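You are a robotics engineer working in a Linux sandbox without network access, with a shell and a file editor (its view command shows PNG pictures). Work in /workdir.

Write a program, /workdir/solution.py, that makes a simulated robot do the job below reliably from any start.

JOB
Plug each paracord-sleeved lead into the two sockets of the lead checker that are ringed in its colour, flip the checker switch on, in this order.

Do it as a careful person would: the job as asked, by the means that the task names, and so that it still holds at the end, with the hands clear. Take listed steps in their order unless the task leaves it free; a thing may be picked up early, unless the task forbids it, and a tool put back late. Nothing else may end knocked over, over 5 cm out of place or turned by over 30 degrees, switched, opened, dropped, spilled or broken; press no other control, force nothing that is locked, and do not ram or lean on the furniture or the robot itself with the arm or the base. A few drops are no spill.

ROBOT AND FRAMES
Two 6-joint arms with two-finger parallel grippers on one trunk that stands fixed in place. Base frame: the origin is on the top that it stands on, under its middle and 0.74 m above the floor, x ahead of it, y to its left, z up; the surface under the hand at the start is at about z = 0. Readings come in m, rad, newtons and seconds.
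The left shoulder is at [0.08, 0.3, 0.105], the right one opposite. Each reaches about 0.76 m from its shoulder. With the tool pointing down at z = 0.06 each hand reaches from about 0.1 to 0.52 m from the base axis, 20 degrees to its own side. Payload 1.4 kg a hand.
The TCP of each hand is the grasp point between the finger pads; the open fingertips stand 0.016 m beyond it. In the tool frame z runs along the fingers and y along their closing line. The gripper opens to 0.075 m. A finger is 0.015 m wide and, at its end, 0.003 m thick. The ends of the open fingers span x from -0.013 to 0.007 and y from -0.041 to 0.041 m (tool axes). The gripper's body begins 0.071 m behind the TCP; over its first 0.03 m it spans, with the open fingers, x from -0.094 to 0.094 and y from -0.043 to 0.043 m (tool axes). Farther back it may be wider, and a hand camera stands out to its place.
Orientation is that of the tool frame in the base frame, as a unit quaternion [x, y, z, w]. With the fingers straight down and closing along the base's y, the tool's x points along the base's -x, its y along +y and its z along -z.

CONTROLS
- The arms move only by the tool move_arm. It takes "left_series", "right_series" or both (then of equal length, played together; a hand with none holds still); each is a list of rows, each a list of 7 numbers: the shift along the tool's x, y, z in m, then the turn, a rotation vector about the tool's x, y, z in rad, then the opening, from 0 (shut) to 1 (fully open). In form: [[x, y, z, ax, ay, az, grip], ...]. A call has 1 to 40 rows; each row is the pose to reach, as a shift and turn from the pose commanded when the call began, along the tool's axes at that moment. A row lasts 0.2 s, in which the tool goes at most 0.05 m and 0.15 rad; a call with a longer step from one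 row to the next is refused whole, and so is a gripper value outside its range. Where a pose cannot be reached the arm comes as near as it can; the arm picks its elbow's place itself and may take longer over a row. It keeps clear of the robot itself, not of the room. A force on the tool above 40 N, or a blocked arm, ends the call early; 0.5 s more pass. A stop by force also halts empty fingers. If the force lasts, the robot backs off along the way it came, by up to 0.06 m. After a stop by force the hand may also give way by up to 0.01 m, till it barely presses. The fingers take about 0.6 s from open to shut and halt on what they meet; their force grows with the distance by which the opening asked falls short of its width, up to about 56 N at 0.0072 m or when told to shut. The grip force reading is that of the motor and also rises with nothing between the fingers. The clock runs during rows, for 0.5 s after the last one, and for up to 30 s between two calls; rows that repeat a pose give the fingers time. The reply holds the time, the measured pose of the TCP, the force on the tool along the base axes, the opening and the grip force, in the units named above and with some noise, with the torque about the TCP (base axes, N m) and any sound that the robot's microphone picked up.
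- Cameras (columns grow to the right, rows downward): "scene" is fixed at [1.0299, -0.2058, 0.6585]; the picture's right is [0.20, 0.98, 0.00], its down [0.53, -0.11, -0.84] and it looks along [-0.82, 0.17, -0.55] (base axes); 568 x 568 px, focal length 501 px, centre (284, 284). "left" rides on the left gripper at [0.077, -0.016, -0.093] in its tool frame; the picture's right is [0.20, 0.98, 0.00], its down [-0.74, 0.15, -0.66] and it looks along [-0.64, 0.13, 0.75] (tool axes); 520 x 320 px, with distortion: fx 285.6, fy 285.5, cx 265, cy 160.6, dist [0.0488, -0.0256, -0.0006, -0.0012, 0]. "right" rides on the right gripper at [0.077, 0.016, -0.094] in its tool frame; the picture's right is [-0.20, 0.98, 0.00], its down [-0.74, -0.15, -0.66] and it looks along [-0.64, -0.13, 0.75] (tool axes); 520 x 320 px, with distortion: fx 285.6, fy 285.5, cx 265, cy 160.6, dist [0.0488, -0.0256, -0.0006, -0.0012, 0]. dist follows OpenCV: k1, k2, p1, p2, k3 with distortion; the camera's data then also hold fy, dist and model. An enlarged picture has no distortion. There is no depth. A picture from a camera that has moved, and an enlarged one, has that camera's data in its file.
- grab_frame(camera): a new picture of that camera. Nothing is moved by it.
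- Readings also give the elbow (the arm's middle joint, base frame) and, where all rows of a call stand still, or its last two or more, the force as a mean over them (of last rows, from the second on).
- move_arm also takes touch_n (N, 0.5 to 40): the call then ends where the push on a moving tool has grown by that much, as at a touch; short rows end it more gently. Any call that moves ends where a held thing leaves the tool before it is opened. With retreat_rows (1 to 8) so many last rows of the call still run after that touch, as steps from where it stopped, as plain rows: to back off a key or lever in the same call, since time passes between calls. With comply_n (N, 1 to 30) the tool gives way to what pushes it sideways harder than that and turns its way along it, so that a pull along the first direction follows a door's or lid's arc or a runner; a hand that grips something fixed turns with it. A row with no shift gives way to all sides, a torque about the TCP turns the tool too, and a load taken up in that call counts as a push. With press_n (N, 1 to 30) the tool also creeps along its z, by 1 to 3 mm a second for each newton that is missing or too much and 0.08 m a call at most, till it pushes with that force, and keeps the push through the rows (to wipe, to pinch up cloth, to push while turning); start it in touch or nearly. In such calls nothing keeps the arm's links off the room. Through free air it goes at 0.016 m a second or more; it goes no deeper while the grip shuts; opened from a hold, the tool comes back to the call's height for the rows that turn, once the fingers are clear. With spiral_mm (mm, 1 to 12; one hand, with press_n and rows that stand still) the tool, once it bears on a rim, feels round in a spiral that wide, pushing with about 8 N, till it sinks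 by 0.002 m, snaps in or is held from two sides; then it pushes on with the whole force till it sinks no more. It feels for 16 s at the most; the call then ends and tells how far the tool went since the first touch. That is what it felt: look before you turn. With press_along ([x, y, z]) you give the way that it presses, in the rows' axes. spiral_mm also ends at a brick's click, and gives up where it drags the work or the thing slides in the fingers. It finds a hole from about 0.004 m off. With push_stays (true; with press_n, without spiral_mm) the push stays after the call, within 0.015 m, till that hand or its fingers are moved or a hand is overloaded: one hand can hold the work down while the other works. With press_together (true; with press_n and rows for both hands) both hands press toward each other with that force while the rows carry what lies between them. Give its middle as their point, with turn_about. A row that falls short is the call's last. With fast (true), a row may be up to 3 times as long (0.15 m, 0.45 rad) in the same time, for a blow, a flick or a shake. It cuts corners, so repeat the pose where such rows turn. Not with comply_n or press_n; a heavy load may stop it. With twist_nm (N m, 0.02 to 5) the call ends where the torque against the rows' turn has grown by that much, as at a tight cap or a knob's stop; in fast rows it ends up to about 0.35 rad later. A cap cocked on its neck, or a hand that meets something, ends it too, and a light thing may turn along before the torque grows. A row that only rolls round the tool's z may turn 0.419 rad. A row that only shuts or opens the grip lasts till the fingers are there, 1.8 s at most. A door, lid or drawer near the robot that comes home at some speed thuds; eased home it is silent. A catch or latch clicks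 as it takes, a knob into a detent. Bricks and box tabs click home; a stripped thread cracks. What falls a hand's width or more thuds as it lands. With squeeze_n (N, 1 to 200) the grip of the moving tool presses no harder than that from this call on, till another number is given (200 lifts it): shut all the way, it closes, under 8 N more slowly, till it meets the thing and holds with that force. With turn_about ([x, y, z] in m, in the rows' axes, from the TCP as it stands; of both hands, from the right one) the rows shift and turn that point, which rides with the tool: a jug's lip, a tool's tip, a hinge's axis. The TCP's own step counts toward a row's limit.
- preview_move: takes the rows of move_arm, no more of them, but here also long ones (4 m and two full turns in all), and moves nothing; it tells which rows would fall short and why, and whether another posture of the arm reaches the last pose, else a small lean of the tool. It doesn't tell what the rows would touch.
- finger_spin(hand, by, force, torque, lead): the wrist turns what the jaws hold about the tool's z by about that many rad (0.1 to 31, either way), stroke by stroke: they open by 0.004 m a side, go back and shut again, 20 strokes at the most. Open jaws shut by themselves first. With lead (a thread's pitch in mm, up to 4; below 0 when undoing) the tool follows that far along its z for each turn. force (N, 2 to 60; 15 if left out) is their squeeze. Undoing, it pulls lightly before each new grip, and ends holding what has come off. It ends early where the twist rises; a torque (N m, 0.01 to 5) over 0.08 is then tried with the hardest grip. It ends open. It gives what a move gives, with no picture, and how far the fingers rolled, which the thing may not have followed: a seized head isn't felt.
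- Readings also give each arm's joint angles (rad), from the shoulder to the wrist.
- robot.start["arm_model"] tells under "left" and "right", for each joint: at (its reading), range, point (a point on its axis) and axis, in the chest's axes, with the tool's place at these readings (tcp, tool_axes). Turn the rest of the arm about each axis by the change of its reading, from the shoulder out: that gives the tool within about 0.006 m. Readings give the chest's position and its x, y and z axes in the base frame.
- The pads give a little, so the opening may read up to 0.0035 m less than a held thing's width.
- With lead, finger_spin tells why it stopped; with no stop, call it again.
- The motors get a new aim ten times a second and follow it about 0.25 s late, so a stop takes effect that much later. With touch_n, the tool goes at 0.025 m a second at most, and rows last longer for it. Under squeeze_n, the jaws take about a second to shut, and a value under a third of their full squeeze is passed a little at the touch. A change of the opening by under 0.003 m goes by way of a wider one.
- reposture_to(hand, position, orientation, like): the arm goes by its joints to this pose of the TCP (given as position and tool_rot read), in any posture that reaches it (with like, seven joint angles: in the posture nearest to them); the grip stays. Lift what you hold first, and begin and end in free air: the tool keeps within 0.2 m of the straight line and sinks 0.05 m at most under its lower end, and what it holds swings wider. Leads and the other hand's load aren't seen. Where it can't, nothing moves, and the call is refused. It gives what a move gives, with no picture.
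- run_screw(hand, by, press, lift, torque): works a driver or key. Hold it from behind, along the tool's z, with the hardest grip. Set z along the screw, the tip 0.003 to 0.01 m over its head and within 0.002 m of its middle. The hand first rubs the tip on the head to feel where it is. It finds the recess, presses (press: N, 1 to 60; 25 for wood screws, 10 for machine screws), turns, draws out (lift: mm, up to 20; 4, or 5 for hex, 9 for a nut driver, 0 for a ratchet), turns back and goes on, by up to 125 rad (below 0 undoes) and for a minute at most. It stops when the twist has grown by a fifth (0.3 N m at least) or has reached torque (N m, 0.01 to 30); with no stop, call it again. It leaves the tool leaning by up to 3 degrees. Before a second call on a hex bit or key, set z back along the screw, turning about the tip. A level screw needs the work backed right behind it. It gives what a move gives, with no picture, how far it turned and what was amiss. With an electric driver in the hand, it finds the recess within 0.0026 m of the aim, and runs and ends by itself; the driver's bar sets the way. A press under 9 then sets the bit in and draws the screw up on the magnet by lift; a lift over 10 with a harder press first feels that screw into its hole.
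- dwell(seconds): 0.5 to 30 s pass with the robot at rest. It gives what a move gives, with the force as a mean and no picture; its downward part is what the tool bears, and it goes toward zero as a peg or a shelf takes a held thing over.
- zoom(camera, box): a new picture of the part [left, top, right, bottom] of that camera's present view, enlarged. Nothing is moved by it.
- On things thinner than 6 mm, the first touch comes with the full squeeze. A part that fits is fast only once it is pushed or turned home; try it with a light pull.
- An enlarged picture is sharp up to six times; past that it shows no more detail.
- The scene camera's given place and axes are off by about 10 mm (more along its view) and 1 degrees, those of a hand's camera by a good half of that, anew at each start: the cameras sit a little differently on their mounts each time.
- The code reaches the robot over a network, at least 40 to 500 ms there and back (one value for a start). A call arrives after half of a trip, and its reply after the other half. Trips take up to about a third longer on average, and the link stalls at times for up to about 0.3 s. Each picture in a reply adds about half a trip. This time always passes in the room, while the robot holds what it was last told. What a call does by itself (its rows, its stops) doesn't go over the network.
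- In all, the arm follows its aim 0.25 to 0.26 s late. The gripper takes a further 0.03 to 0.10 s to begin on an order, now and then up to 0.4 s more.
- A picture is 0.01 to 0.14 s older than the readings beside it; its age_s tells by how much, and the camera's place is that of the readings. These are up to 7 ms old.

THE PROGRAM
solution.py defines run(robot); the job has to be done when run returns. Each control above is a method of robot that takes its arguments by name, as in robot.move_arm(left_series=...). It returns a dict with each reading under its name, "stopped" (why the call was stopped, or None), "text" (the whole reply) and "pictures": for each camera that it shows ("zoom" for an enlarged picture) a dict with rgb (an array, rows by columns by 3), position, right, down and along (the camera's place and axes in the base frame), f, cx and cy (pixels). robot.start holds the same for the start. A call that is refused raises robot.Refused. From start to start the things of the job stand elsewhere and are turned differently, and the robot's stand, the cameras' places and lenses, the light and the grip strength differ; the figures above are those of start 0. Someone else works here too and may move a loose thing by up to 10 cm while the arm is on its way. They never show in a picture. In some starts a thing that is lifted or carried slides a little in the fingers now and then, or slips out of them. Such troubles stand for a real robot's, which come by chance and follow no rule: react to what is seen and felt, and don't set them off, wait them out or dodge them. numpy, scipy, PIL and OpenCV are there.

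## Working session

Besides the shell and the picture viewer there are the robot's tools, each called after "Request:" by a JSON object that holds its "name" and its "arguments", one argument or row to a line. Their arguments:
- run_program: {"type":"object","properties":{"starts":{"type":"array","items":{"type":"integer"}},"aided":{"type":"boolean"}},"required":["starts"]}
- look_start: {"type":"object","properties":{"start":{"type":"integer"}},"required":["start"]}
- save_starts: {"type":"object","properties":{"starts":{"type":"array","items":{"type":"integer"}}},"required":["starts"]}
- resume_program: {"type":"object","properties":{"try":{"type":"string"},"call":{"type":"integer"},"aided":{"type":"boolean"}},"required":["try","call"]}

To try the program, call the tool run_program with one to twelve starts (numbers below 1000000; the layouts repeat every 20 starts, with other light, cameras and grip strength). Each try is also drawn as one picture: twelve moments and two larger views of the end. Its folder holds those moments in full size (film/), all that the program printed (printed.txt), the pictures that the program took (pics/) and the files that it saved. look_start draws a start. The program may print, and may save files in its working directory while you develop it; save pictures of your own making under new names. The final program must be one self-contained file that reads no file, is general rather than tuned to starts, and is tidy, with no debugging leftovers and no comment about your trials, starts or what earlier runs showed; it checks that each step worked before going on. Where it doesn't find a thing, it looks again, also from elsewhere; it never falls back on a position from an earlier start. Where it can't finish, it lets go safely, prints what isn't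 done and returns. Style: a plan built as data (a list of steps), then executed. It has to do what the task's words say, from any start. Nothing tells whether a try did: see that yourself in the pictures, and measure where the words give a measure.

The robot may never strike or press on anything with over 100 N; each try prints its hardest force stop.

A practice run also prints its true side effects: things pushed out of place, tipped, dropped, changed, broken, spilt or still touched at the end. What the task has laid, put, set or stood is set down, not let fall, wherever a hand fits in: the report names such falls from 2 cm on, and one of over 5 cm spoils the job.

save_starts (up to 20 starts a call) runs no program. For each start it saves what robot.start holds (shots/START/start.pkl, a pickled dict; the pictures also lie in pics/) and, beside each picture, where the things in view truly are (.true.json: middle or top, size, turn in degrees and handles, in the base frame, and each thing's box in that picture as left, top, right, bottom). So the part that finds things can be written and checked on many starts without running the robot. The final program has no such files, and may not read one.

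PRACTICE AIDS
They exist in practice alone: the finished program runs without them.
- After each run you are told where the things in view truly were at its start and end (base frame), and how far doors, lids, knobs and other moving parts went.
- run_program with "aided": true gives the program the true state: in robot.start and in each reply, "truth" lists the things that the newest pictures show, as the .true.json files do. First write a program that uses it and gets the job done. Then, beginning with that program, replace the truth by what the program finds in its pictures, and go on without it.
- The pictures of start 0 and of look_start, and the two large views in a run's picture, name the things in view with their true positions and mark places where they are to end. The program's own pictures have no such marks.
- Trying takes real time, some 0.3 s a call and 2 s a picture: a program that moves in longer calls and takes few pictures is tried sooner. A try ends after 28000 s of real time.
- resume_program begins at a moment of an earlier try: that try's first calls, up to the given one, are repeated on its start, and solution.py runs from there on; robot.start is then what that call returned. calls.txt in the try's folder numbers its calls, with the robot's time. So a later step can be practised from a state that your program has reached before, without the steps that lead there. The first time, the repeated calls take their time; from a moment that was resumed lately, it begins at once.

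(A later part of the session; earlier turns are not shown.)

Request:
{"name": "run_program", "arguments": {
  "starts": [7000,7101,7203,7304,7406,7509,7611,7714,7816,7917,8018,8119]
}}

```text
start 7000: the program ran to its end; ended at 757 s after 584 calls; force stops 0; side effects: none; picture: runs/029_start7000/film.png
truly, at the start (base frame, m): yellow lead middle [0.479, 0.184, 0.003]; yellow plug middle [0.356, 0.229, 0.008], turned 60.0 degrees; yellow plug middle [0.378, 0.267, 0.008], turned 60.0 degrees; teal lead middle [0.39, 0.31, 0.003]; teal plug middle [0.279, 0.257, 0.006], turned 106.0 degrees; red lead middle [0.339, -0.386, 0.003]; red plug middle [0.233, -0.463, 0.008], turned 117.0 degrees; red plug middle [0.213, -0.424, 0.008], turned 117.0 degrees; purple lead middle [0.496, -0.055, 0.003]; purple plug middle [0.52, -0.184, 0.008], turned -180.0 degrees; purple plug middle [0.476, -0.184, 0.008], turned -180.0 degrees; green lead middle [0.447, -0.231, 0.003]; green plug middle [0.323, -0.229, 0.006], turned 79.0 degrees; green plug middle [0.332, -0.186, 0.006], turned 79.0 degrees; checker switch middle [0.225, -0.013, 0.079], slid to 0.0 (shut 0.0, open 0.018); middle gear middle [0.265, 0.585, 0.011], turned 90.0 degrees
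truly, at the end (base frame, m): yellow lead middle [0.347, -0.088, 0.024]; yellow plug middle [0.255, 0.033, 0.034], turned 89.0 degrees; yellow plug middle [0.255, -0.211, 0.034], turned 91.0 degrees; teal lead middle [0.339, -0.017, 0.034]; teal plug middle [0.263, 0.14, 0.034], turned 88.0 degrees; teal plug middle [0.263, -0.175, 0.034], turned 91.0 degrees; red lead middle [0.349, -0.019, 0.026]; red plug middle [0.255, 0.105, 0.034], turned 89.0 degrees; red plug middle [0.256, -0.139, 0.034], turned 91.0 degrees; purple lead middle [0.38, -0.054, 0.014]; purple plug middle [0.255, -0.103, 0.034], turned 90.0 degrees; purple plug middle [0.255, -0.003, 0.034], turned 90.0 degrees; green lead middle [0.369, 0.003, 0.018]; green plug middle [0.263, 0.069, 0.034], turned 89.0 degrees; green plug middle [0.263, -0.067, 0.034], turned 91.0 degrees; checker switch middle [0.225, 0.005, 0.079], slid to 0.018 (shut 0.0, open 0.018)
truly, parts that move: checker switch slides from 0 (shut) to 18 (open) mm: 0 at the start, 0 to 18 on the way, 18 at the end
All leads are plugged and the checker is on.

start 7101: the program ran to its end; ended at 783 s after 575 calls; force stops 0; side effects: none; picture: runs/029_start7101/film.png
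truly, at the start (base frame, m): yellow lead middle [0.504, 0.265, 0.003]; yellow plug middle [0.406, 0.179, 0.008], turned 121.0 degrees; yellow plug middle [0.383, 0.216, 0.008], turned 121.0 degrees; teal lead middle [0.373, 0.263, 0.003]; teal plug middle [0.251, 0.233, 0.006], turned 75.0 degrees; teal plug middle [0.262, 0.276, 0.006], turned 75.0 degrees; red lead middle [0.289, -0.427, 0.003]; red plug middle [0.168, -0.374, 0.008], turned 57.0 degrees; purple lead middle [0.457, 0.125, 0.003]; purple plug middle [0.467, -0.002, 0.008], turned -178.0 degrees; purple plug middle [0.423, -0.004, 0.008], turned -178.0 degrees; green lead middle [0.535, -0.257, 0.003]; green plug middle [0.42, -0.301, 0.006], turned 101.0 degrees; green plug middle [0.412, -0.258, 0.006], turned 101.0 degrees; checker switch middle [0.225, -0.013, 0.079], slid to 0.0 (shut 0.0, open 0.018); middle gear middle [0.265, 0.585, 0.011], turned 90.0 degrees
truly, at the end (base frame, m): yellow lead middle [0.348, -0.089, 0.025]; yellow plug middle [0.255, 0.033, 0.034], turned 89.0 degrees; yellow plug middle [0.255, -0.211, 0.034], turned 91.0 degrees; teal lead middle [0.334, -0.018, 0.034]; teal plug middle [0.263, 0.14, 0.034], turned 89.0 degrees; teal plug middle [0.263, -0.175, 0.034], turned 91.0 degrees; red lead middle [0.352, -0.017, 0.028]; red plug middle [0.255, 0.105, 0.034], turned 90.0 degrees; red plug middle [0.255, -0.139, 0.034], turned 91.0 degrees; purple lead middle [0.38, -0.061, 0.015]; purple plug middle [0.255, -0.103, 0.034], turned 90.0 degrees; purple plug middle [0.255, -0.003, 0.034], turned 90.0 degrees; green lead middle [0.369, 0.003, 0.019]; green plug middle [0.263, 0.069, 0.034], turned 89.0 degrees; green plug middle [0.263, -0.067, 0.034],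 turned 91.0 degrees; checker switch middle [0.225, 0.005, 0.079], slid to 0.018 (shut 0.0, open 0.018)
truly, parts that move: checker switch slides from 0 (shut) to 18 (open) mm: 0 at the start, 0 to 18 on the way, 18 at the end
All leads are plugged and the checker is on.

start 7203: the program ran to its end; ended at 990 s after 578 calls; force stops 0; side effects: none; picture: runs/029_start7203/film.png
truly, at the start (base frame, m): yellow lead middle [0.487, 0.047, 0.007]; yellow plug middle [0.363, 0.087, 0.007], turned 64.0 degrees; yellow plug middle [0.383, 0.127, 0.008], turned 61.0 degrees; teal lead middle [0.403, 0.242, 0.003]; teal plug middle [0.287, 0.202, 0.006], turned 99.0 degrees; teal plug middle [0.28, 0.246, 0.006], turned 99.0 degrees; red lead middle [0.439, -0.429, 0.005]; red plug middle [0.305, -0.44, 0.008], turned 85.0 degrees; red plug middle [0.317, -0.41, 0.008], turned 97.0 degrees; purple lead middle [0.504, 0.032, 0.005]; purple plug middle [0.502, -0.099, 0.007], turned 171.0 degrees; purple plug middle [0.46, -0.09, 0.007], turned 166.0 degrees; green lead middle [0.391, -0.362, 0.005]; green plug middle [0.279, -0.32, 0.006], turned 57.0 degrees; green plug middle [0.294, -0.283, 0.006], turned 60.0 degrees; checker switch middle [0.225, -0.013, 0.079], slid to 0.0 (shut 0.0, open 0.018)
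truly, at the end (base frame, m): yellow lead middle [0.314, -0.078, 0.019]; yellow plug middle [0.256, 0.033, 0.034], turned 90.0 degrees; yellow plug middle [0.255, -0.211, 0.034], turned 91.0 degrees; teal lead middle [0.344, -0.016, 0.044]; teal plug middle [0.263, 0.14, 0.034], turned 88.0 degrees; teal plug middle [0.263, -0.174, 0.034], turned 92.0 degrees; red lead middle [0.342, -0.02, 0.036]; red plug middle [0.255, 0.105, 0.034], turned 89.0 degrees; red plug middle [0.255, -0.139, 0.034], turned 91.0 degrees; purple lead middle [0.332, -0.035, 0.016]; purple plug middle [0.255, -0.103, 0.034], turned 90.0 degrees; purple plug middle [0.255, -0.003, 0.034], turned 89.0 degrees; green lead middle [0.353, -0.004, 0.027]; green plug middle [0.263, 0.069, 0.034], turned 90.0 degrees; green plug middle [0.263, -0.067, 0.034], turned 90.0 degrees; checker switch middle [0.225, 0.005, 0.079], slid to 0.018 (shut 0.0, open 0.018)
truly, parts that move: checker switch slides from 0 (shut) to 18 (open) mm: 0 at the start, 0 to 18 on the way, 18 at the end
All leads are plugged and the checker is on.

start 7304: the program ran to its end; ended at 887 s after 576 calls; force stops 0; side effects: none; picture: runs/029_start7304/film.png
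truly, at the start (base frame, m): yellow lead middle [0.325, 0.194, 0.003]; yellow plug middle [0.198, 0.223, 0.008], turned 67.0 degrees; yellow plug middle [0.215, 0.264, 0.008], turned 67.0 degrees; teal lead middle [0.498, 0.278, 0.003]; teal plug middle [0.378, 0.307, 0.006], turned 67.0 degrees; teal plug middle [0.396, 0.347, 0.006], turned 67.0 degrees; red lead middle [0.353, -0.366, 0.003]; red plug middle [0.239, -0.432, 0.008], turned 111.0 degrees; red plug middle [0.224, -0.391, 0.008], turned 111.0 degrees; purple lead middle [0.478, 0.021, 0.003]; purple plug middle [0.435, -0.102, 0.008], turned 151.0 degrees; purple plug middle [0.396, -0.081, 0.008], turned 151.0 degrees; green lead middle [0.441, -0.189, 0.003]; green plug middle [0.338, -0.256, 0.006], turned 113.0 degrees; green plug middle [0.321, -0.216, 0.006], turned 113.0 degrees; checker switch middle [0.225, -0.013, 0.079], slid to 0.0 (shut 0.0, open 0.018)
truly, at the end (base frame, m): yellow lead middle [0.347, -0.088, 0.026]; yellow plug middle [0.256, 0.033, 0.034], turned 89.0 degrees; yellow plug middle [0.255, -0.211, 0.034], turned 91.0 degrees; teal lead middle [0.341, -0.018, 0.032]; teal plug middle [0.263, 0.14, 0.034], turned 89.0 degrees; teal plug middle [0.263, -0.175, 0.034], turned 91.0 degrees; red lead middle [0.349, -0.019, 0.026]; red plug middle [0.255, 0.105, 0.034], turned 89.0 degrees; red plug middle [0.255, -0.139, 0.034], turned 90.0 degrees; purple lead middle [0.38, -0.054, 0.014]; purple plug middle [0.255, -0.103, 0.034], turned 90.0 degrees; purple plug middle [0.255, -0.003, 0.034], turned 90.0 degrees; green lead middle [0.369, 0.002, 0.018]; green plug middle [0.263, 0.069, 0.034], turned 89.0 degrees; green plug middle [0.263, -0.067, 0.034], turned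 91.0 degrees; checker switch middle [0.225, 0.005, 0.079], slid to 0.018 (shut 0.0, open 0.018)
truly, parts that move: checker switch slides from 0 (shut) to 18 (open) mm: 0 at the start, 0 to 18 on the way, 18 at the end
All leads are plugged and the checker is on.

start 7406: the program ran to its end; ended at 924 s after 576 calls; force stops 0; side effects: none; picture: runs/029_start7406/film.png
truly, at the start (base frame, m): yellow lead middle [0.527, 0.129, 0.003]; yellow plug middle [0.397, 0.116, 0.008], turned 86.0 degrees; yellow plug middle [0.4, 0.16, 0.008], turned 86.0 degrees; teal lead middle [0.391, 0.304, 0.003]; teal plug middle [0.269, 0.289, 0.006], turned 87.0 degrees; teal plug middle [0.271, 0.332, 0.006], turned 87.0 degrees; red lead middle [0.304, -0.363, 0.003]; red plug middle [0.186, -0.419, 0.008], turned 106.0 degrees; red plug middle [0.174, -0.377, 0.008], turned 106.0 degrees; purple lead middle [0.579, -0.031, 0.002]; purple plug middle [0.516, -0.146, 0.007], turned 141.0 degrees; purple plug middle [0.482, -0.118, 0.007], turned 141.0 degrees; green lead middle [0.434, -0.238, 0.003]; green plug middle [0.323, -0.291, 0.006], turned 105.0 degrees; checker switch middle [0.225, -0.013, 0.079], slid to 0.0 (shut 0.0, open 0.018); middle gear middle [0.265, 0.585, 0.011], turned 90.0 degrees
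truly, at the end (base frame, m): yellow lead middle [0.349, -0.088, 0.025]; yellow plug middle [0.255, 0.033, 0.034], turned 89.0 degrees; yellow plug middle [0.255, -0.211, 0.034], turned 91.0 degrees; teal lead middle [0.341, -0.018, 0.031]; teal plug middle [0.263, 0.14, 0.034], turned 88.0 degrees; teal plug middle [0.263, -0.175, 0.034], turned 91.0 degrees; red lead middle [0.348, -0.018, 0.026]; red plug middle [0.255, 0.105, 0.034], turned 89.0 degrees; red plug middle [0.255, -0.139, 0.034], turned 91.0 degrees; purple lead middle [0.381, -0.053, 0.014]; purple plug middle [0.255, -0.103, 0.034], turned 90.0 degrees; purple plug middle [0.255, -0.003, 0.034], turned 90.0 degrees; green lead middle [0.369, 0.003, 0.018]; green plug middle [0.263, 0.069, 0.034], turned 89.0 degrees; green plug middle [0.263, -0.067, 0.034], turned 91.0 degrees; checker switch middle [0.225, 0.005, 0.079], slid to 0.018 (shut 0.0, open 0.018)
truly, parts that move: checker switch slides from 0 (shut) to 18 (open) mm: 0 at the start, 0 to 18 on the way, 18 at the end
All leads are plugged and the checker is on.

start 7509: the program ran to its end; ended at 739 s after 576 calls; force stops 0; side effects: none; picture: runs/029_start7509/film.png
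truly, at the start (base frame, m): yellow lead middle [0.298, 0.257, 0.008]; yellow plug middle [0.17, 0.25, 0.008], turned 87.0 degrees; yellow plug middle [0.172, 0.294, 0.008], turned 87.0 degrees; teal lead middle [0.375, 0.299, 0.003]; teal plug middle [0.287, 0.213, 0.006], turned 124.0 degrees; teal plug middle [0.262, 0.249, 0.006], turned 124.0 degrees; red lead middle [0.453, -0.443, 0.003]; red plug middle [0.322, -0.446, 0.008], turned 82.0 degrees; red plug middle [0.328, -0.403, 0.008], turned 82.0 degrees; purple lead middle [0.435, 0.066, 0.003]; purple plug middle [0.382, -0.054, 0.008], turned 146.0 degrees; purple plug middle [0.346, -0.029, 0.008], turned 146.0 degrees; green lead middle [0.438, -0.345, 0.003]; green plug middle [0.316, -0.33, 0.006], turned 73.0 degrees; checker switch middle [0.225, -0.013, 0.079], slid to 0.0 (shut 0.0, open 0.018); middle gear middle [0.265, 0.585, 0.011], turned 90.0 degrees
truly, at the end (base frame, m): yellow lead middle [0.345, -0.09, 0.024]; yellow plug middle [0.255, 0.033, 0.034], turned 89.0 degrees; yellow plug middle [0.255, -0.211, 0.034], turned 91.0 degrees; teal lead middle [0.341, -0.018, 0.032]; teal plug middle [0.264, 0.14, 0.034], turned 88.0 degrees; teal plug middle [0.263, -0.175, 0.034], turned 91.0 degrees; red lead middle [0.347, -0.018, 0.025]; red plug middle [0.255, 0.105, 0.034], turned 89.0 degrees; red plug middle [0.255, -0.139, 0.034], turned 91.0 degrees; purple lead middle [0.381, -0.051, 0.016]; purple plug middle [0.255, -0.103, 0.034], turned 90.0 degrees; purple plug middle [0.255, -0.003, 0.034], turned 90.0 degrees; green lead middle [0.369, 0.003, 0.02]; green plug middle [0.263, 0.069, 0.034], turned 90.0 degrees; green plug middle [0.263, -0.067, 0.034], turned 91.0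 degrees; checker switch middle [0.225, 0.005, 0.079], slid to 0.018 (shut 0.0, open 0.018)
truly, parts that move: checker switch slides from 0 (shut) to 18 (open) mm: 0 at the start, 0 to 18 on the way, 18 at the end
All leads are plugged and the checker is on.

start 7611: the program ran to its end; ended at 940 s after 580 calls; force stops 0; side effects: none; picture: runs/029_start7611/film.png
truly, at the start (base frame, m): yellow lead middle [0.361, 0.186, 0.006]; yellow plug middle [0.235, 0.217, 0.008], turned -102.0 degrees; yellow plug middle [0.265, 0.265, 0.009], turned -135.0 degrees; teal lead middle [0.513, 0.302, 0.003]; teal plug middle [0.391, 0.292, 0.006], turned 85.0 degrees; teal plug middle [0.395, 0.336, 0.006], turned 85.0 degrees; red lead middle [0.357, -0.403, 0.003]; red plug middle [0.227, -0.386, 0.008], turned 73.0 degrees; purple lead middle [0.367, 0.09, 0.003]; purple plug middle [0.458, -0.005, 0.008], turned -144.0 degrees; purple plug middle [0.421, -0.028, 0.008], turned -146.0 degrees; green lead middle [0.556, -0.291, 0.003]; green plug middle [0.443, -0.242, 0.006], turned 57.0 degrees; green plug middle [0.467, -0.205, 0.006], turned 57.0 degrees; checker switch middle [0.225, -0.013, 0.079], slid to 0.0 (shut 0.0, open 0.018)
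truly, at the end (base frame, m): yellow lead middle [0.326, -0.098, 0.028]; yellow plug middle [0.255, 0.033, 0.034], turned -91.0 degrees; yellow plug middle [0.255, -0.211, 0.034], turned -90.0 degrees; teal lead middle [0.342, -0.018, 0.034]; teal plug middle [0.263, 0.14, 0.034], turned 88.0 degrees; teal plug middle [0.263, -0.174, 0.034], turned 91.0 degrees; red lead middle [0.349, -0.019, 0.026]; red plug middle [0.255, 0.105, 0.034], turned 89.0 degrees; red plug middle [0.256, -0.139, 0.034], turned 90.0 degrees; purple lead middle [0.381, -0.05, 0.015]; purple plug middle [0.255, -0.103, 0.034], turned 90.0 degrees; purple plug middle [0.255, -0.003, 0.034], turned 90.0 degrees; green lead middle [0.37, 0.003, 0.02]; green plug middle [0.263, 0.069, 0.034], turned 89.0 degrees; green plug middle [0.264, -0.067, 0.034], turned 91.0 degrees; checker switch middle [0.225, 0.005, 0.079], slid to 0.018 (shut 0.0, open 0.018)
truly, parts that move: checker switch slides from 0 (shut) to 18 (open) mm: 0 at the start, 0 to 18 on the way, 18 at the end
All leads are plugged and the checker is on.

start 7714: the program ran to its end; ended at 934 s after 582 calls; force stops 0; side effects: none; picture: runs/029_start7714/film.png
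truly, at the start (base frame, m): yellow lead middle [0.31, 0.231, 0.003]; yellow plug middle [0.18, 0.238, 0.008], turned 77.0 degrees; yellow plug middle [0.19, 0.281, 0.008], turned 77.0 degrees; teal lead middle [0.521, 0.268, 0.003]; teal plug middle [0.4, 0.245, 0.006], turned 90.0 degrees; teal plug middle [0.4, 0.289, 0.006], turned 91.0 degrees; red lead middle [0.51, -0.39, 0.003]; red plug middle [0.389, -0.442, 0.008], turned 104.0 degrees; red plug middle [0.379, -0.399, 0.008], turned 104.0 degrees; purple lead middle [0.377, 0.069, 0.003]; purple plug middle [0.401, -0.06, 0.008], turned -179.0 degrees; purple plug middle [0.357, -0.06, 0.008], turned -179.0 degrees; green lead middle [0.421, -0.245, 0.003]; green plug middle [0.334, -0.333, 0.006], turned 125.0 degrees; green plug middle [0.309, -0.296, 0.006], turned 125.0 degrees; checker switch middle [0.225, -0.013, 0.079], slid to 0.0 (shut 0.0, open 0.018)
truly, at the end (base frame, m): yellow lead middle [0.345, -0.088, 0.025]; yellow plug middle [0.255, 0.033, 0.034], turned 89.0 degrees; yellow plug middle [0.255, -0.211, 0.034], turned 91.0 degrees; teal lead middle [0.337, -0.018, 0.031]; teal plug middle [0.263, 0.14, 0.034], turned 88.0 degrees; teal plug middle [0.263, -0.175, 0.034], turned 91.0 degrees; red lead middle [0.354, -0.019, 0.028]; red plug middle [0.255, 0.105, 0.034], turned 89.0 degrees; red plug middle [0.255, -0.139, 0.034], turned 90.0 degrees; purple lead middle [0.381, -0.053, 0.015]; purple plug middle [0.255, -0.103, 0.034], turned 90.0 degrees; purple plug middle [0.255, -0.003, 0.034], turned 90.0 degrees; green lead middle [0.369, 0.003, 0.018]; green plug middle [0.263, 0.069, 0.034], turned 89.0 degrees; green plug middle [0.263, -0.067, 0.034], turned 91.0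 degrees; checker switch middle [0.225, 0.005, 0.079], slid to 0.018 (shut 0.0, open 0.018)
truly, parts that move: checker switch slides from 0 (shut) to 18 (open) mm: 0 at the start, 0 to 18 on the way, 18 at the end
All leads are plugged and the checker is on.

start 7816: the program ran to its end; ended at 824 s after 595 calls; force stops 0; side effects: none; picture: runs/029_start7816/film.png
truly, at the start (base frame, m): yellow lead middle [0.495, 0.264, 0.003]; yellow plug middle [0.371, 0.223, 0.008], turned 98.0 degrees; yellow plug middle [0.365, 0.267, 0.008], turned 98.0 degrees; teal lead middle [0.367, 0.292, 0.003]; teal plug middle [0.245, 0.261, 0.006], turned 77.0 degrees; teal plug middle [0.255, 0.304, 0.006], turned 77.0 degrees; red lead middle [0.474, -0.415, 0.003]; red plug middle [0.343, -0.419, 0.008], turned 82.0 degrees; red plug middle [0.349, -0.375, 0.008], turned 82.0 degrees; purple lead middle [0.423, -0.078, 0.003]; purple plug middle [0.445, -0.207, 0.008], turned 180.0 degrees; purple plug middle [0.401, -0.206, 0.008], turned 180.0 degrees; green lead middle [0.458, -0.28, 0.003]; green plug middle [0.343, -0.326, 0.006], turned 102.0 degrees; checker switch middle [0.225, -0.013, 0.079], slid to 0.0 (shut 0.0, open 0.018); middle gear middle [0.265, 0.585, 0.011], turned 90.0 degrees
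truly, at the end (base frame, m): yellow lead middle [0.347, -0.088, 0.024]; yellow plug middle [0.256, 0.033, 0.034], turned 89.0 degrees; yellow plug middle [0.255, -0.211, 0.034], turned 91.0 degrees; teal lead middle [0.334, -0.017, 0.035]; teal plug middle [0.263, 0.14, 0.034], turned 88.0 degrees; teal plug middle [0.263, -0.175, 0.034], turned 91.0 degrees; red lead middle [0.352, -0.018, 0.027]; red plug middle [0.255, 0.105, 0.034], turned 89.0 degrees; red plug middle [0.255, -0.139, 0.034], turned 90.0 degrees; purple lead middle [0.381, -0.053, 0.015]; purple plug middle [0.255, -0.103, 0.034], turned 90.0 degrees; purple plug middle [0.255, -0.003, 0.034], turned 90.0 degrees; green lead middle [0.369, 0.003, 0.02]; green plug middle [0.263, 0.069, 0.034], turned 89.0 degrees; green plug middle [0.263, -0.067, 0.034], turned 91.0 degrees; checker switch middle [0.225, 0.005, 0.079], slid to 0.018 (shut 0.0, open 0.018)
truly, parts that move: checker switch slides from 0 (shut) to 18 (open) mm: 0 at the start, 0 to 18 on the way, 18 at the end
All leads are plugged and the checker is on.

start 7917: the program ran to its end; ended at 813 s after 582 calls; force stops 0; side effects: none; picture: runs/029_start7917/film.png
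truly, at the start (base frame, m): yellow lead middle [0.389, 0.238, 0.003]; yellow plug middle [0.259, 0.24, 0.008], turned 79.0 degrees; yellow plug middle [0.267, 0.283, 0.008], turned 79.0 degrees; teal lead middle [0.475, 0.352, 0.003]; teal plug middle [0.357, 0.318, 0.006], turned 96.0 degrees; teal plug middle [0.353, 0.362, 0.006], turned 96.0 degrees; red lead middle [0.306, -0.435, 0.003]; red plug middle [0.191, -0.372, 0.008], turned 52.0 degrees; red plug middle [0.218, -0.338, 0.008], turned 52.0 degrees; purple lead middle [0.375, -0.063, 0.003]; purple plug middle [0.391, -0.192, 0.008], turned 177.0 degrees; purple plug middle [0.347, -0.19, 0.008], turned 177.0 degrees; green lead middle [0.513, -0.248, 0.003]; green plug middle [0.407, -0.312, 0.006], turned 111.0 degrees; green plug middle [0.392, -0.271, 0.006], turned 111.0 degrees; checker switch middle [0.225, -0.013, 0.079], slid to 0.0 (shut 0.0, open 0.018)
truly, at the end (base frame, m): yellow lead middle [0.348, -0.088, 0.025]; yellow plug middle [0.255, 0.033, 0.034], turned 89.0 degrees; yellow plug middle [0.255, -0.211, 0.034], turned 91.0 degrees; teal lead middle [0.34, -0.017, 0.034]; teal plug middle [0.263, 0.14, 0.034], turned 89.0 degrees; teal plug middle [0.263, -0.175, 0.034], turned 91.0 degrees; red lead middle [0.349, -0.019, 0.027]; red plug middle [0.255, 0.105, 0.034], turned 89.0 degrees; red plug middle [0.255, -0.139, 0.034], turned 90.0 degrees; purple lead middle [0.381, -0.053, 0.014]; purple plug middle [0.256, -0.103, 0.034], turned 90.0 degrees; purple plug middle [0.255, -0.003, 0.034], turned 90.0 degrees; green lead middle [0.369, 0.002, 0.018]; green plug middle [0.263, 0.069, 0.034], turned 89.0 degrees; green plug middle [0.263, -0.067, 0.034], turned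 91.0 degrees; checker switch middle [0.225, 0.005, 0.079], slid to 0.018 (shut 0.0, open 0.018)
truly, parts that move: checker switch slides from 0 (shut) to 18 (open) mm: 0 at the start, 0 to 18 on the way, 18 at the end
All leads are plugged and the checker is on.

start 8018: the program ran to its end; ended at 793 s after 582 calls; force stops 0; side effects: none; picture: runs/029_start8018/film.png
truly, at the start (base frame, m): yellow lead middle [0.422, 0.193, 0.003]; yellow plug middle [0.291, 0.187, 0.008], turned 83.0 degrees; yellow plug middle [0.297, 0.231, 0.008], turned 83.0 degrees; teal lead middle [0.356, 0.314, 0.003]; teal plug middle [0.233, 0.315, 0.006], turned 80.0 degrees; teal plug middle [0.241, 0.358, 0.006], turned 80.0 degrees; red lead middle [0.36, -0.352, 0.003]; red plug middle [0.251, -0.422, 0.008], turned 117.0 degrees; red plug middle [0.231, -0.383, 0.008], turned 117.0 degrees; purple lead middle [0.545, 0.02, 0.003]; purple plug middle [0.495, -0.101, 0.008], turned 148.0 degrees; purple plug middle [0.458, -0.078, 0.008], turned 148.0 degrees; green lead middle [0.506, -0.302, 0.003]; green plug middle [0.384, -0.285, 0.006], turned 72.0 degrees; green plug middle [0.397, -0.243, 0.006], turned 72.0 degrees; checker switch middle [0.225, -0.013, 0.079], slid to 0.0 (shut 0.0, open 0.018)
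truly, at the end (base frame, m): yellow lead middle [0.347, -0.088, 0.024]; yellow plug middle [0.255, 0.033, 0.034], turned 89.0 degrees; yellow plug middle [0.255, -0.211, 0.034], turned 91.0 degrees; teal lead middle [0.341, -0.018, 0.033]; teal plug middle [0.263, 0.14, 0.034], turned 89.0 degrees; teal plug middle [0.263, -0.175, 0.034], turned 91.0 degrees; red lead middle [0.349, -0.018, 0.027]; red plug middle [0.255, 0.105, 0.034], turned 90.0 degrees; red plug middle [0.255, -0.139, 0.034], turned 91.0 degrees; purple lead middle [0.38, -0.055, 0.014]; purple plug middle [0.255, -0.103, 0.034], turned 90.0 degrees; purple plug middle [0.255, -0.003, 0.034], turned 90.0 degrees; green lead middle [0.369, 0.002, 0.018]; green plug middle [0.263, 0.069, 0.034], turned 89.0 degrees; green plug middle [0.263, -0.067, 0.034], turned 91.0 degrees; checker switch middle [0.225, 0.005, 0.079], slid to 0.018 (shut 0.0, open 0.018)
truly, parts that move: checker switch slides from 0 (shut) to 18 (open) mm: 0 at the start, 0 to 18 on the way, 18 at the end
All leads are plugged and the checker is on.

start 8119: the program ran to its end; ended at 777 s after 572 calls; force stops 0; side effects: none; picture: runs/029_start8119/film.png
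truly, at the start (base frame, m): yellow lead middle [0.467, 0.23, 0.003]; yellow plug middle [0.346, 0.18, 0.008], turned 102.0 degrees; yellow plug middle [0.337, 0.223, 0.008], turned 102.0 degrees; teal lead middle [0.31, 0.318, 0.003]; teal plug middle [0.222, 0.232, 0.006], turned 124.0 degrees; teal plug middle [0.197, 0.269, 0.006], turned 124.0 degrees; red lead middle [0.371, -0.361, 0.005]; red plug middle [0.251, -0.43, 0.008], turned 115.0 degrees; red plug middle [0.25, -0.386, 0.008], turned 116.0 degrees; purple lead middle [0.444, -0.079, 0.003]; purple plug middle [0.422, -0.208, 0.008], turned 161.0 degrees; purple plug middle [0.381, -0.193, 0.008], turned 161.0 degrees; green lead middle [0.401, -0.303, 0.005]; green plug middle [0.285, -0.331, 0.006], turned 94.0 degrees; green plug middle [0.277, -0.299, 0.006], turned 98.0 degrees; checker switch middle [0.225, -0.013, 0.079], slid to 0.0 (shut 0.0, open 0.018)
truly, at the end (base frame, m): yellow lead middle [0.348, -0.089, 0.029]; yellow plug middle [0.255, 0.033, 0.034], turned 89.0 degrees; yellow plug middle [0.256, -0.211, 0.034], turned 91.0 degrees; teal lead middle [0.34, -0.017, 0.038]; teal plug middle [0.264, 0.14, 0.034], turned 88.0 degrees; teal plug middle [0.263, -0.175, 0.034], turned 91.0 degrees; red lead middle [0.353, -0.02, 0.027]; red plug middle [0.256, 0.105, 0.034], turned 89.0 degrees; red plug middle [0.255, -0.139, 0.034], turned 91.0 degrees; purple lead middle [0.381, -0.051, 0.014]; purple plug middle [0.255, -0.103, 0.034], turned 90.0 degrees; purple plug middle [0.256, -0.003, 0.034], turned 90.0 degrees; green lead middle [0.368, -0.002, 0.02]; green plug middle [0.263, 0.069, 0.034], turned 89.0 degrees; green plug middle [0.263, -0.067, 0.034], turned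 91.0 degrees; checker switch middle [0.225, 0.005, 0.079], slid to 0.018 (shut 0.0, open 0.018)
truly, parts that move: checker switch slides from 0 (shut) to 18 (open) mm: 0 at the start, 0 to 18 on the way, 18 at the end
All leads are plugged and the checker is on.
```

```bash
cd /workdir && md5sum solution.py && wc -l solution.py && ls runs | tail -15
```

```text
0245ee1a8dc65038dd7df18aa68161ab  solution.py
1941 solution.py
028_start430
028_start433
028_start438
029_start7000
029_start7101
029_start7203
029_start7304
029_start7406
029_start7509
029_start7611
029_start7714
029_start7816
029_start7917
029_start8018
029_start8119
```

Request:
{"name": "run_program", "arguments": {
  "starts": [8202,8305,8407,8508,8610,8712,8813,8915]
}}

```text
start 8202: the program ran to its end; ended at 820 s after 578 calls; force stops 0; side effects: none; picture: runs/030_start8202/film.png
truly, at the start (base frame, m): yellow lead middle [0.371, 0.379, 0.006]; yellow plug middle [0.252, 0.322, 0.008], turned 108.0 degrees; yellow plug middle [0.242, 0.364, 0.008], turned 105.0 degrees; teal lead middle [0.452, 0.383, 0.003]; teal plug middle [0.334, 0.412, 0.006], turned 66.0 degrees; teal plug middle [0.35, 0.453, 0.006], turned 66.0 degrees; red lead middle [0.413, -0.247, 0.003]; red plug middle [0.315, -0.335, 0.008], turned 122.0 degrees; red plug middle [0.292, -0.298, 0.008], turned 122.0 degrees; purple lead middle [0.403, 0.137, 0.003]; purple plug middle [0.459, 0.019, 0.008], turned -164.0 degrees; purple plug middle [0.417, 0.007, 0.008], turned -164.0 degrees; green lead middle [0.525, -0.053, 0.003]; green plug middle [0.435, -0.137, 0.006], turned 123.0 degrees; green plug middle [0.411, -0.1, 0.006], turned 123.0 degrees; checker switch middle [0.275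, 0.087, 0.079], slid to 0.0 (shut 0.0, open 0.018)
truly, at the end (base frame, m): yellow lead middle [0.378, 0.017, 0.029]; yellow plug middle [0.305, 0.133, 0.034], turned 90.0 degrees; yellow plug middle [0.305, -0.111, 0.034], turned 91.0 degrees; teal lead middle [0.38, 0.068, 0.027]; teal plug middle [0.313, 0.24, 0.034], turned 88.0 degrees; teal plug middle [0.314, -0.075, 0.034], turned 91.0 degrees; red lead middle [0.401, 0.082, 0.028]; red plug middle [0.305, 0.205, 0.034], turned 90.0 degrees; red plug middle [0.305, -0.039, 0.034], turned 90.0 degrees; purple lead middle [0.43, 0.048, 0.013]; purple plug middle [0.306, -0.003, 0.034], turned 90.0 degrees; purple plug middle [0.305, 0.097, 0.034], turned 90.0 degrees; green lead middle [0.418, 0.104, 0.017]; green plug middle [0.313, 0.169, 0.034], turned 89.0 degrees; green plug middle [0.313, 0.033, 0.034], turned 91.0 degrees; checker switch middle [0.275, 0.105, 0.079], slid to 0.018 (shut 0.0, open 0.018)
truly, parts that move: checker switch slides from 0 (shut) to 18 (open) mm: 0 at the start, 0 to 18 on the way, 18 at the end
All leads are plugged and the checker is on.

start 8305: the program ran to its end; ended at 816 s after 606 calls; force stops 0; side effects: none; picture: runs/030_start8305/film.png
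truly, at the start (base frame, m): yellow lead middle [0.315, 0.374, 0.007]; yellow plug middle [0.197, 0.321, 0.008], turned 105.0 degrees; yellow plug middle [0.186, 0.363, 0.008], turned 105.0 degrees; teal lead middle [0.434, 0.312, 0.003]; teal plug middle [0.32, 0.358, 0.006], turned 58.0 degrees; teal plug middle [0.343, 0.395, 0.006], turned 58.0 degrees; red lead middle [0.35, -0.335, 0.003]; red plug middle [0.242, -0.41, 0.008], turned 115.0 degrees; red plug middle [0.223, -0.37, 0.008], turned 115.0 degrees; purple lead middle [0.296, -0.034, 0.003]; purple plug middle [0.37, -0.135, 0.008], turned -143.0 degrees; purple plug middle [0.335, -0.161, 0.008], turned -143.0 degrees; green lead middle [0.366, -0.255, 0.003]; green plug middle [0.249, -0.296, 0.006], turned 99.0 degrees; green plug middle [0.242, -0.253, 0.006], turned 99.0 degrees; checker switch middle [0.225, 0.037, 0.079], slid to 0.0 (shut 0.0, open 0.018)
truly, at the end (base frame, m): yellow lead middle [0.34, -0.035, 0.022]; yellow plug middle [0.255, 0.083, 0.034], turned 89.0 degrees; yellow plug middle [0.256, -0.161, 0.034], turned 91.0 degrees; teal lead middle [0.34, 0.033, 0.036]; teal plug middle [0.263, 0.19, 0.034], turned 88.0 degrees; teal plug middle [0.263, -0.125, 0.034], turned 91.0 degrees; red lead middle [0.353, 0.029, 0.027]; red plug middle [0.255, 0.155, 0.034], turned 89.0 degrees; red plug middle [0.256, -0.089, 0.034], turned 90.0 degrees; purple lead middle [0.359, 0.021, 0.017]; purple plug middle [0.255, -0.053, 0.034], turned 91.0 degrees; purple plug middle [0.255, 0.047, 0.034], turned 90.0 degrees; green lead middle [0.371, 0.046, 0.021]; green plug middle [0.263, 0.119, 0.034], turned 89.0 degrees; green plug middle [0.264, -0.017, 0.034], turned 90.0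 degrees; checker switch middle [0.225, 0.055, 0.079], slid to 0.018 (shut 0.0, open 0.018)
truly, parts that move: checker switch slides from 0 (shut) to 18 (open) mm: 0 at the start, 0 to 18 on the way, 18 at the end
All leads are plugged and the checker is on.

start 8407: the program ran to its end; ended at 848 s after 579 calls; force stops 0; side effects: none; picture: runs/030_start8407/film.png
truly, at the start (base frame, m): yellow lead middle [0.482, 0.318, 0.004]; yellow plug middle [0.359, 0.276, 0.008], turned 100.0 degrees; yellow plug middle [0.352, 0.319, 0.008], turned 99.0 degrees; teal lead middle [0.368, 0.271, 0.003]; teal plug middle [0.245, 0.274, 0.006], turned 78.0 degrees; teal plug middle [0.254, 0.317, 0.006], turned 79.0 degrees; red lead middle [0.538, -0.35, 0.003]; red plug middle [0.411, -0.383, 0.008], turned 95.0 degrees; red plug middle [0.407, -0.339, 0.008], turned 95.0 degrees; purple lead middle [0.404, 0.119, 0.003]; purple plug middle [0.478, 0.011, 0.008], turned -155.0 degrees; purple plug middle [0.439, -0.007, 0.008], turned -155.0 degrees; green lead middle [0.513, -0.238, 0.003]; green plug middle [0.397, -0.196, 0.006], turned 60.0 degrees; green plug middle [0.419, -0.158, 0.006], turned 60.0 degrees; checker switch middle [0.225, 0.037, 0.079], slid to 0.0 (shut 0.0, open 0.018)
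truly, at the end (base frame, m): yellow lead middle [0.345, -0.039, 0.023]; yellow plug middle [0.255, 0.083, 0.034], turned 89.0 degrees; yellow plug middle [0.255, -0.161, 0.034], turned 91.0 degrees; teal lead middle [0.34, 0.033, 0.034]; teal plug middle [0.263, 0.19, 0.034], turned 88.0 degrees; teal plug middle [0.263, -0.125, 0.034], turned 91.0 degrees; red lead middle [0.348, 0.031, 0.025]; red plug middle [0.255, 0.155, 0.034], turned 89.0 degrees; red plug middle [0.255, -0.089, 0.034], turned 90.0 degrees; purple lead middle [0.381, -0.002, 0.016]; purple plug middle [0.255, -0.053, 0.034], turned 90.0 degrees; purple plug middle [0.255, 0.047, 0.034], turned 90.0 degrees; green lead middle [0.369, 0.052, 0.02]; green plug middle [0.263, 0.119, 0.034], turned 89.0 degrees; green plug middle [0.263, -0.017, 0.034], turned 91.0 degrees; checker switch middle [0.225, 0.055, 0.079], slid to 0.018 (shut 0.0, open 0.018)
truly, parts that move: checker switch slides from 0 (shut) to 18 (open) mm: 0 at the start, 0 to 18 on the way, 18 at the end
All leads are plugged and the checker is on.

start 8508: the program ran to its end; ended at 932 s after 708 calls; force stops 0; side effects: none; picture: runs/030_start8508/film.png
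truly, at the start (base frame, m): yellow lead middle [0.526, 0.259, 0.003]; yellow plug middle [0.421, 0.181, 0.008], turned 117.0 degrees; yellow plug middle [0.402, 0.22, 0.008], turned 117.0 degrees; teal lead middle [0.406, 0.357, 0.003]; teal plug middle [0.299, 0.296, 0.006], turned 109.0 degrees; teal plug middle [0.285, 0.338, 0.006], turned 109.0 degrees; red lead middle [0.461, -0.465, 0.006]; red plug middle [0.336, -0.424, 0.008], turned 63.0 degrees; red plug middle [0.357, -0.384, 0.007], turned 62.0 degrees; purple lead middle [0.44, -0.06, 0.003]; purple plug middle [0.471, -0.187, 0.008], turned -176.0 degrees; purple plug middle [0.427, -0.19, 0.008], turned -176.0 degrees; green lead middle [0.351, -0.433, 0.003]; checker switch middle [0.225, -0.013, 0.079], slid to 0.0 (shut 0.0, open 0.018)
truly, at the end (base frame, m): yellow lead middle [0.35, -0.089, 0.031]; yellow plug middle [0.255, 0.033, 0.034], turned 90.0 degrees; yellow plug middle [0.255, -0.211, 0.034], turned 90.0 degrees; teal lead middle [0.34, -0.018, 0.033]; teal plug middle [0.263, 0.14, 0.034], turned 88.0 degrees; teal plug middle [0.263, -0.175, 0.034], turned 91.0 degrees; red lead middle [0.347, -0.019, 0.026]; red plug middle [0.255, -0.139, 0.034], turned -89.0 degrees; red plug middle [0.255, 0.105, 0.034], turned -91.0 degrees; purple lead middle [0.381, -0.051, 0.015]; purple plug middle [0.255, -0.103, 0.034], turned 90.0 degrees; purple plug middle [0.255, -0.003, 0.034], turned 90.0 degrees; green lead middle [0.369, 0.001, 0.019]; green plug middle [0.263, 0.069, 0.034], turned 89.0 degrees; green plug middle [0.263, -0.067, 0.034], turned 91.0 degrees; checker switch middle [0.225, 0.005, 0.079], slid to 0.018 (shut 0.0, open 0.018)
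truly, parts that move: checker switch slides from 0 (shut) to 18 (open) mm: 0 at the start, 0 to 18 on the way, 18 at the end
All leads are plugged and the checker is on.

start 8610: the program ran to its end; ended at 822 s after 578 calls; force stops 0; side effects: none; picture: runs/030_start8610/film.png
truly, at the start (base frame, m): yellow lead middle [0.399, 0.292, 0.009]; yellow plug middle [0.286, 0.229, 0.008], turned 111.0 degrees; yellow plug middle [0.27, 0.271, 0.008], turned 111.0 degrees; teal lead middle [0.515, 0.28, 0.003]; teal plug middle [0.392, 0.292, 0.006], turned 74.0 degrees; teal plug middle [0.404, 0.334, 0.006], turned 74.0 degrees; red lead middle [0.424, -0.51, 0.003]; red plug middle [0.296, -0.48, 0.008], turned 67.0 degrees; red plug middle [0.313, -0.44, 0.008], turned 67.0 degrees; purple lead middle [0.362, -0.026, 0.003]; purple plug middle [0.388, -0.154, 0.008], turned -178.0 degrees; purple plug middle [0.344, -0.155, 0.008], turned -178.0 degrees; green lead middle [0.554, -0.31, 0.003]; green plug middle [0.432, -0.291, 0.006], turned 71.0 degrees; green plug middle [0.446, -0.249, 0.006], turned 71.0 degrees; checker switch middle [0.225, -0.013, 0.079], slid to 0.0 (shut 0.0, open 0.018)
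truly, at the end (base frame, m): yellow lead middle [0.351, -0.079, 0.025]; yellow plug middle [0.255, 0.033, 0.034], turned 90.0 degrees; yellow plug middle [0.255, -0.211, 0.034], turned 91.0 degrees; teal lead middle [0.339, -0.019, 0.033]; teal plug middle [0.263, 0.14, 0.034], turned 88.0 degrees; teal plug middle [0.263, -0.175, 0.034], turned 91.0 degrees; red lead middle [0.361, -0.025, 0.03]; red plug middle [0.255, 0.105, 0.034], turned 89.0 degrees; red plug middle [0.255, -0.139, 0.034], turned 90.0 degrees; purple lead middle [0.378, -0.071, 0.017]; purple plug middle [0.255, -0.103, 0.034], turned 90.0 degrees; purple plug middle [0.255, -0.003, 0.034], turned 90.0 degrees; green lead middle [0.369, 0.003, 0.02]; green plug middle [0.263, 0.069, 0.034], turned 89.0 degrees; green plug middle [0.263, -0.067, 0.034], turned 91.0 degrees; checker switch middle [0.225, 0.005, 0.079], slid to 0.018 (shut 0.0, open 0.018)
truly, parts that move: checker switch slides from 0 (shut) to 18 (open) mm: 0 at the start, 0 to 18 on the way, 18 at the end
All leads are plugged and the checker is on.

start 8712: the program ran to its end; ended at 957 s after 582 calls; force stops 0; side effects: none; picture: runs/030_start8712/film.png
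truly, at the start (base frame, m): yellow lead middle [0.345, 0.313, 0.009]; yellow plug middle [0.231, 0.25, 0.008], turned 109.0 degrees; yellow plug middle [0.217, 0.292, 0.008], turned 109.0 degrees; teal lead middle [0.455, 0.282, 0.003]; teal plug middle [0.345, 0.338, 0.006], turned 73.0 degrees; red lead middle [0.285, -0.368, 0.003]; red plug middle [0.155, -0.347, 0.008], turned 71.0 degrees; red plug middle [0.17, -0.305, 0.008], turned 71.0 degrees; purple lead middle [0.303, 0.102, 0.003]; purple plug middle [0.38, -0.001, 0.008], turned -149.0 degrees; purple plug middle [0.342, -0.024, 0.008], turned -149.0 degrees; green lead middle [0.4, -0.33, 0.003]; green plug middle [0.286, -0.283, 0.006], turned 57.0 degrees; green plug middle [0.31, -0.246, 0.006], turned 57.0 degrees; checker switch middle [0.225, -0.013, 0.079], slid to 0.0 (shut 0.0, open 0.018)
truly, at the end (base frame, m): yellow lead middle [0.346, -0.089, 0.023]; yellow plug middle [0.255, 0.033, 0.034], turned 89.0 degrees; yellow plug middle [0.255, -0.211, 0.034], turned 91.0 degrees; teal lead middle [0.341, -0.018, 0.031]; teal plug middle [0.263, 0.14, 0.034], turned 88.0 degrees; teal plug middle [0.263, -0.175, 0.034], turned 91.0 degrees; red lead middle [0.348, -0.018, 0.027]; red plug middle [0.255, 0.105, 0.034], turned 89.0 degrees; red plug middle [0.255, -0.139, 0.034], turned 91.0 degrees; purple lead middle [0.38, -0.058, 0.015]; purple plug middle [0.255, -0.103, 0.034], turned 90.0 degrees; purple plug middle [0.255, -0.003, 0.034], turned 90.0 degrees; green lead middle [0.369, 0.003, 0.019]; green plug middle [0.263, 0.069, 0.034], turned 90.0 degrees; green plug middle [0.263, -0.067, 0.034], turned 91.0 degrees; checker switch middle [0.225, 0.005, 0.079], slid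 to 0.018 (shut 0.0, open 0.018)
truly, parts that move: checker switch slides from 0 (shut) to 18 (open) mm: 0 at the start, 0 to 18 on the way, 18 at the end
All leads are plugged and the checker is on.

start 8813: the program ran to its end; ended at 862 s after 589 calls; force stops 0; side effects: none; picture: runs/030_start8813/film.png
truly, at the start (base frame, m): yellow lead middle [0.435, 0.117, 0.003]; yellow plug middle [0.304, 0.114, 0.008], turned 81.0 degrees; yellow plug middle [0.311, 0.158, 0.008], turned 81.0 degrees; teal lead middle [0.504, 0.348, 0.003]; teal plug middle [0.394, 0.293, 0.006], turned 107.0 degrees; teal plug middle [0.381, 0.335, 0.006], turned 107.0 degrees; red lead middle [0.333, -0.415, 0.003]; red plug middle [0.203, -0.398, 0.008], turned 73.0 degrees; red plug middle [0.216, -0.356, 0.008], turned 73.0 degrees; purple lead middle [0.373, -0.063, 0.003]; purple plug middle [0.443, -0.174, 0.008], turned -158.0 degrees; purple plug middle [0.403, -0.19, 0.008], turned -157.0 degrees; green lead middle [0.41, -0.245, 0.003]; green plug middle [0.319, -0.328, 0.006], turned 122.0 degrees; green plug middle [0.295, -0.291, 0.006], turned 122.0 degrees; checker switch middle [0.225, -0.013, 0.079], slid to 0.0 (shut 0.0, open 0.018)
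truly, at the end (base frame, m): yellow lead middle [0.347, -0.088, 0.025]; yellow plug middle [0.256, 0.033, 0.034], turned 89.0 degrees; yellow plug middle [0.255, -0.211, 0.034], turned 91.0 degrees; teal lead middle [0.34, -0.017, 0.036]; teal plug middle [0.263, 0.14, 0.034], turned 89.0 degrees; teal plug middle [0.263, -0.174, 0.034], turned 91.0 degrees; red lead middle [0.351, -0.02, 0.027]; red plug middle [0.255, 0.105, 0.034], turned 89.0 degrees; red plug middle [0.256, -0.139, 0.034], turned 90.0 degrees; purple lead middle [0.381, -0.053, 0.015]; purple plug middle [0.255, -0.103, 0.034], turned 90.0 degrees; purple plug middle [0.255, -0.003, 0.034], turned 90.0 degrees; green lead middle [0.369, 0.003, 0.018]; green plug middle [0.263, 0.069, 0.034], turned 89.0 degrees; green plug middle [0.263, -0.067, 0.034], turned 91.0 degrees; checker switch middle [0.225, 0.005, 0.079], slid to 0.018 (shut 0.0, open 0.018)
truly, parts that move: checker switch slides from 0 (shut) to 18 (open) mm: 0 at the start, 0 to 18 on the way, 18 at the end
All leads are plugged and the checker is on.

start 8915: the program ran to its end; ended at 926 s after 637 calls; force stops 0; side effects: none; picture: runs/030_start8915/film.png
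truly, at the start (base frame, m): yellow lead middle [0.491, 0.27, 0.003]; yellow plug middle [0.368, 0.224, 0.008], turned 102.0 degrees; yellow plug middle [0.36, 0.268, 0.008], turned 100.0 degrees; teal lead middle [0.539, 0.484, 0.003]; teal plug middle [0.455, 0.394, 0.006], turned 127.0 degrees; teal plug middle [0.429, 0.43, 0.006], turned 127.0 degrees; red lead middle [0.351, -0.32, 0.003]; red plug middle [0.233, -0.377, 0.008], turned 106.0 degrees; red plug middle [0.221, -0.334, 0.008], turned 106.0 degrees; purple lead middle [0.498, 0.155, 0.003]; purple plug middle [0.533, 0.029, 0.008], turned -174.0 degrees; purple plug middle [0.489, 0.025, 0.008], turned -174.0 degrees; green lead middle [0.491, -0.181, 0.003]; green plug middle [0.368, -0.171, 0.006], turned 75.0 degrees; green plug middle [0.379, -0.128, 0.006], turned 75.0 degrees; checker switch middle [0.275, 0.087, 0.079], slid to 0.0 (shut 0.0, open 0.018)
truly, at the end (base frame, m): yellow lead middle [0.398, 0.012, 0.025]; yellow plug middle [0.305, 0.133, 0.034], turned 89.0 degrees; yellow plug middle [0.305, -0.111, 0.034], turned 91.0 degrees; teal lead middle [0.391, 0.083, 0.031]; teal plug middle [0.313, 0.24, 0.034], turned 88.0 degrees; teal plug middle [0.313, -0.075, 0.034], turned 91.0 degrees; red lead middle [0.398, 0.083, 0.026]; red plug middle [0.305, 0.205, 0.034], turned 90.0 degrees; red plug middle [0.306, -0.039, 0.034], turned 91.0 degrees; purple lead middle [0.43, 0.046, 0.014]; purple plug middle [0.305, -0.003, 0.034], turned 90.0 degrees; purple plug middle [0.305, 0.097, 0.034], turned 90.0 degrees; green lead middle [0.419, 0.103, 0.017]; green plug middle [0.313, 0.169, 0.034], turned 89.0 degrees; green plug middle [0.313, 0.033, 0.034], turned 91.0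 degrees; checker switch middle [0.275, 0.105, 0.079], slid to 0.018 (shut 0.0, open 0.018)
truly, parts that move: checker switch slides from 0 (shut) to 18 (open) mm: 0 at the start, 0 to 18 on the way, 18 at the end
All leads are plugged and the checker is on.
```

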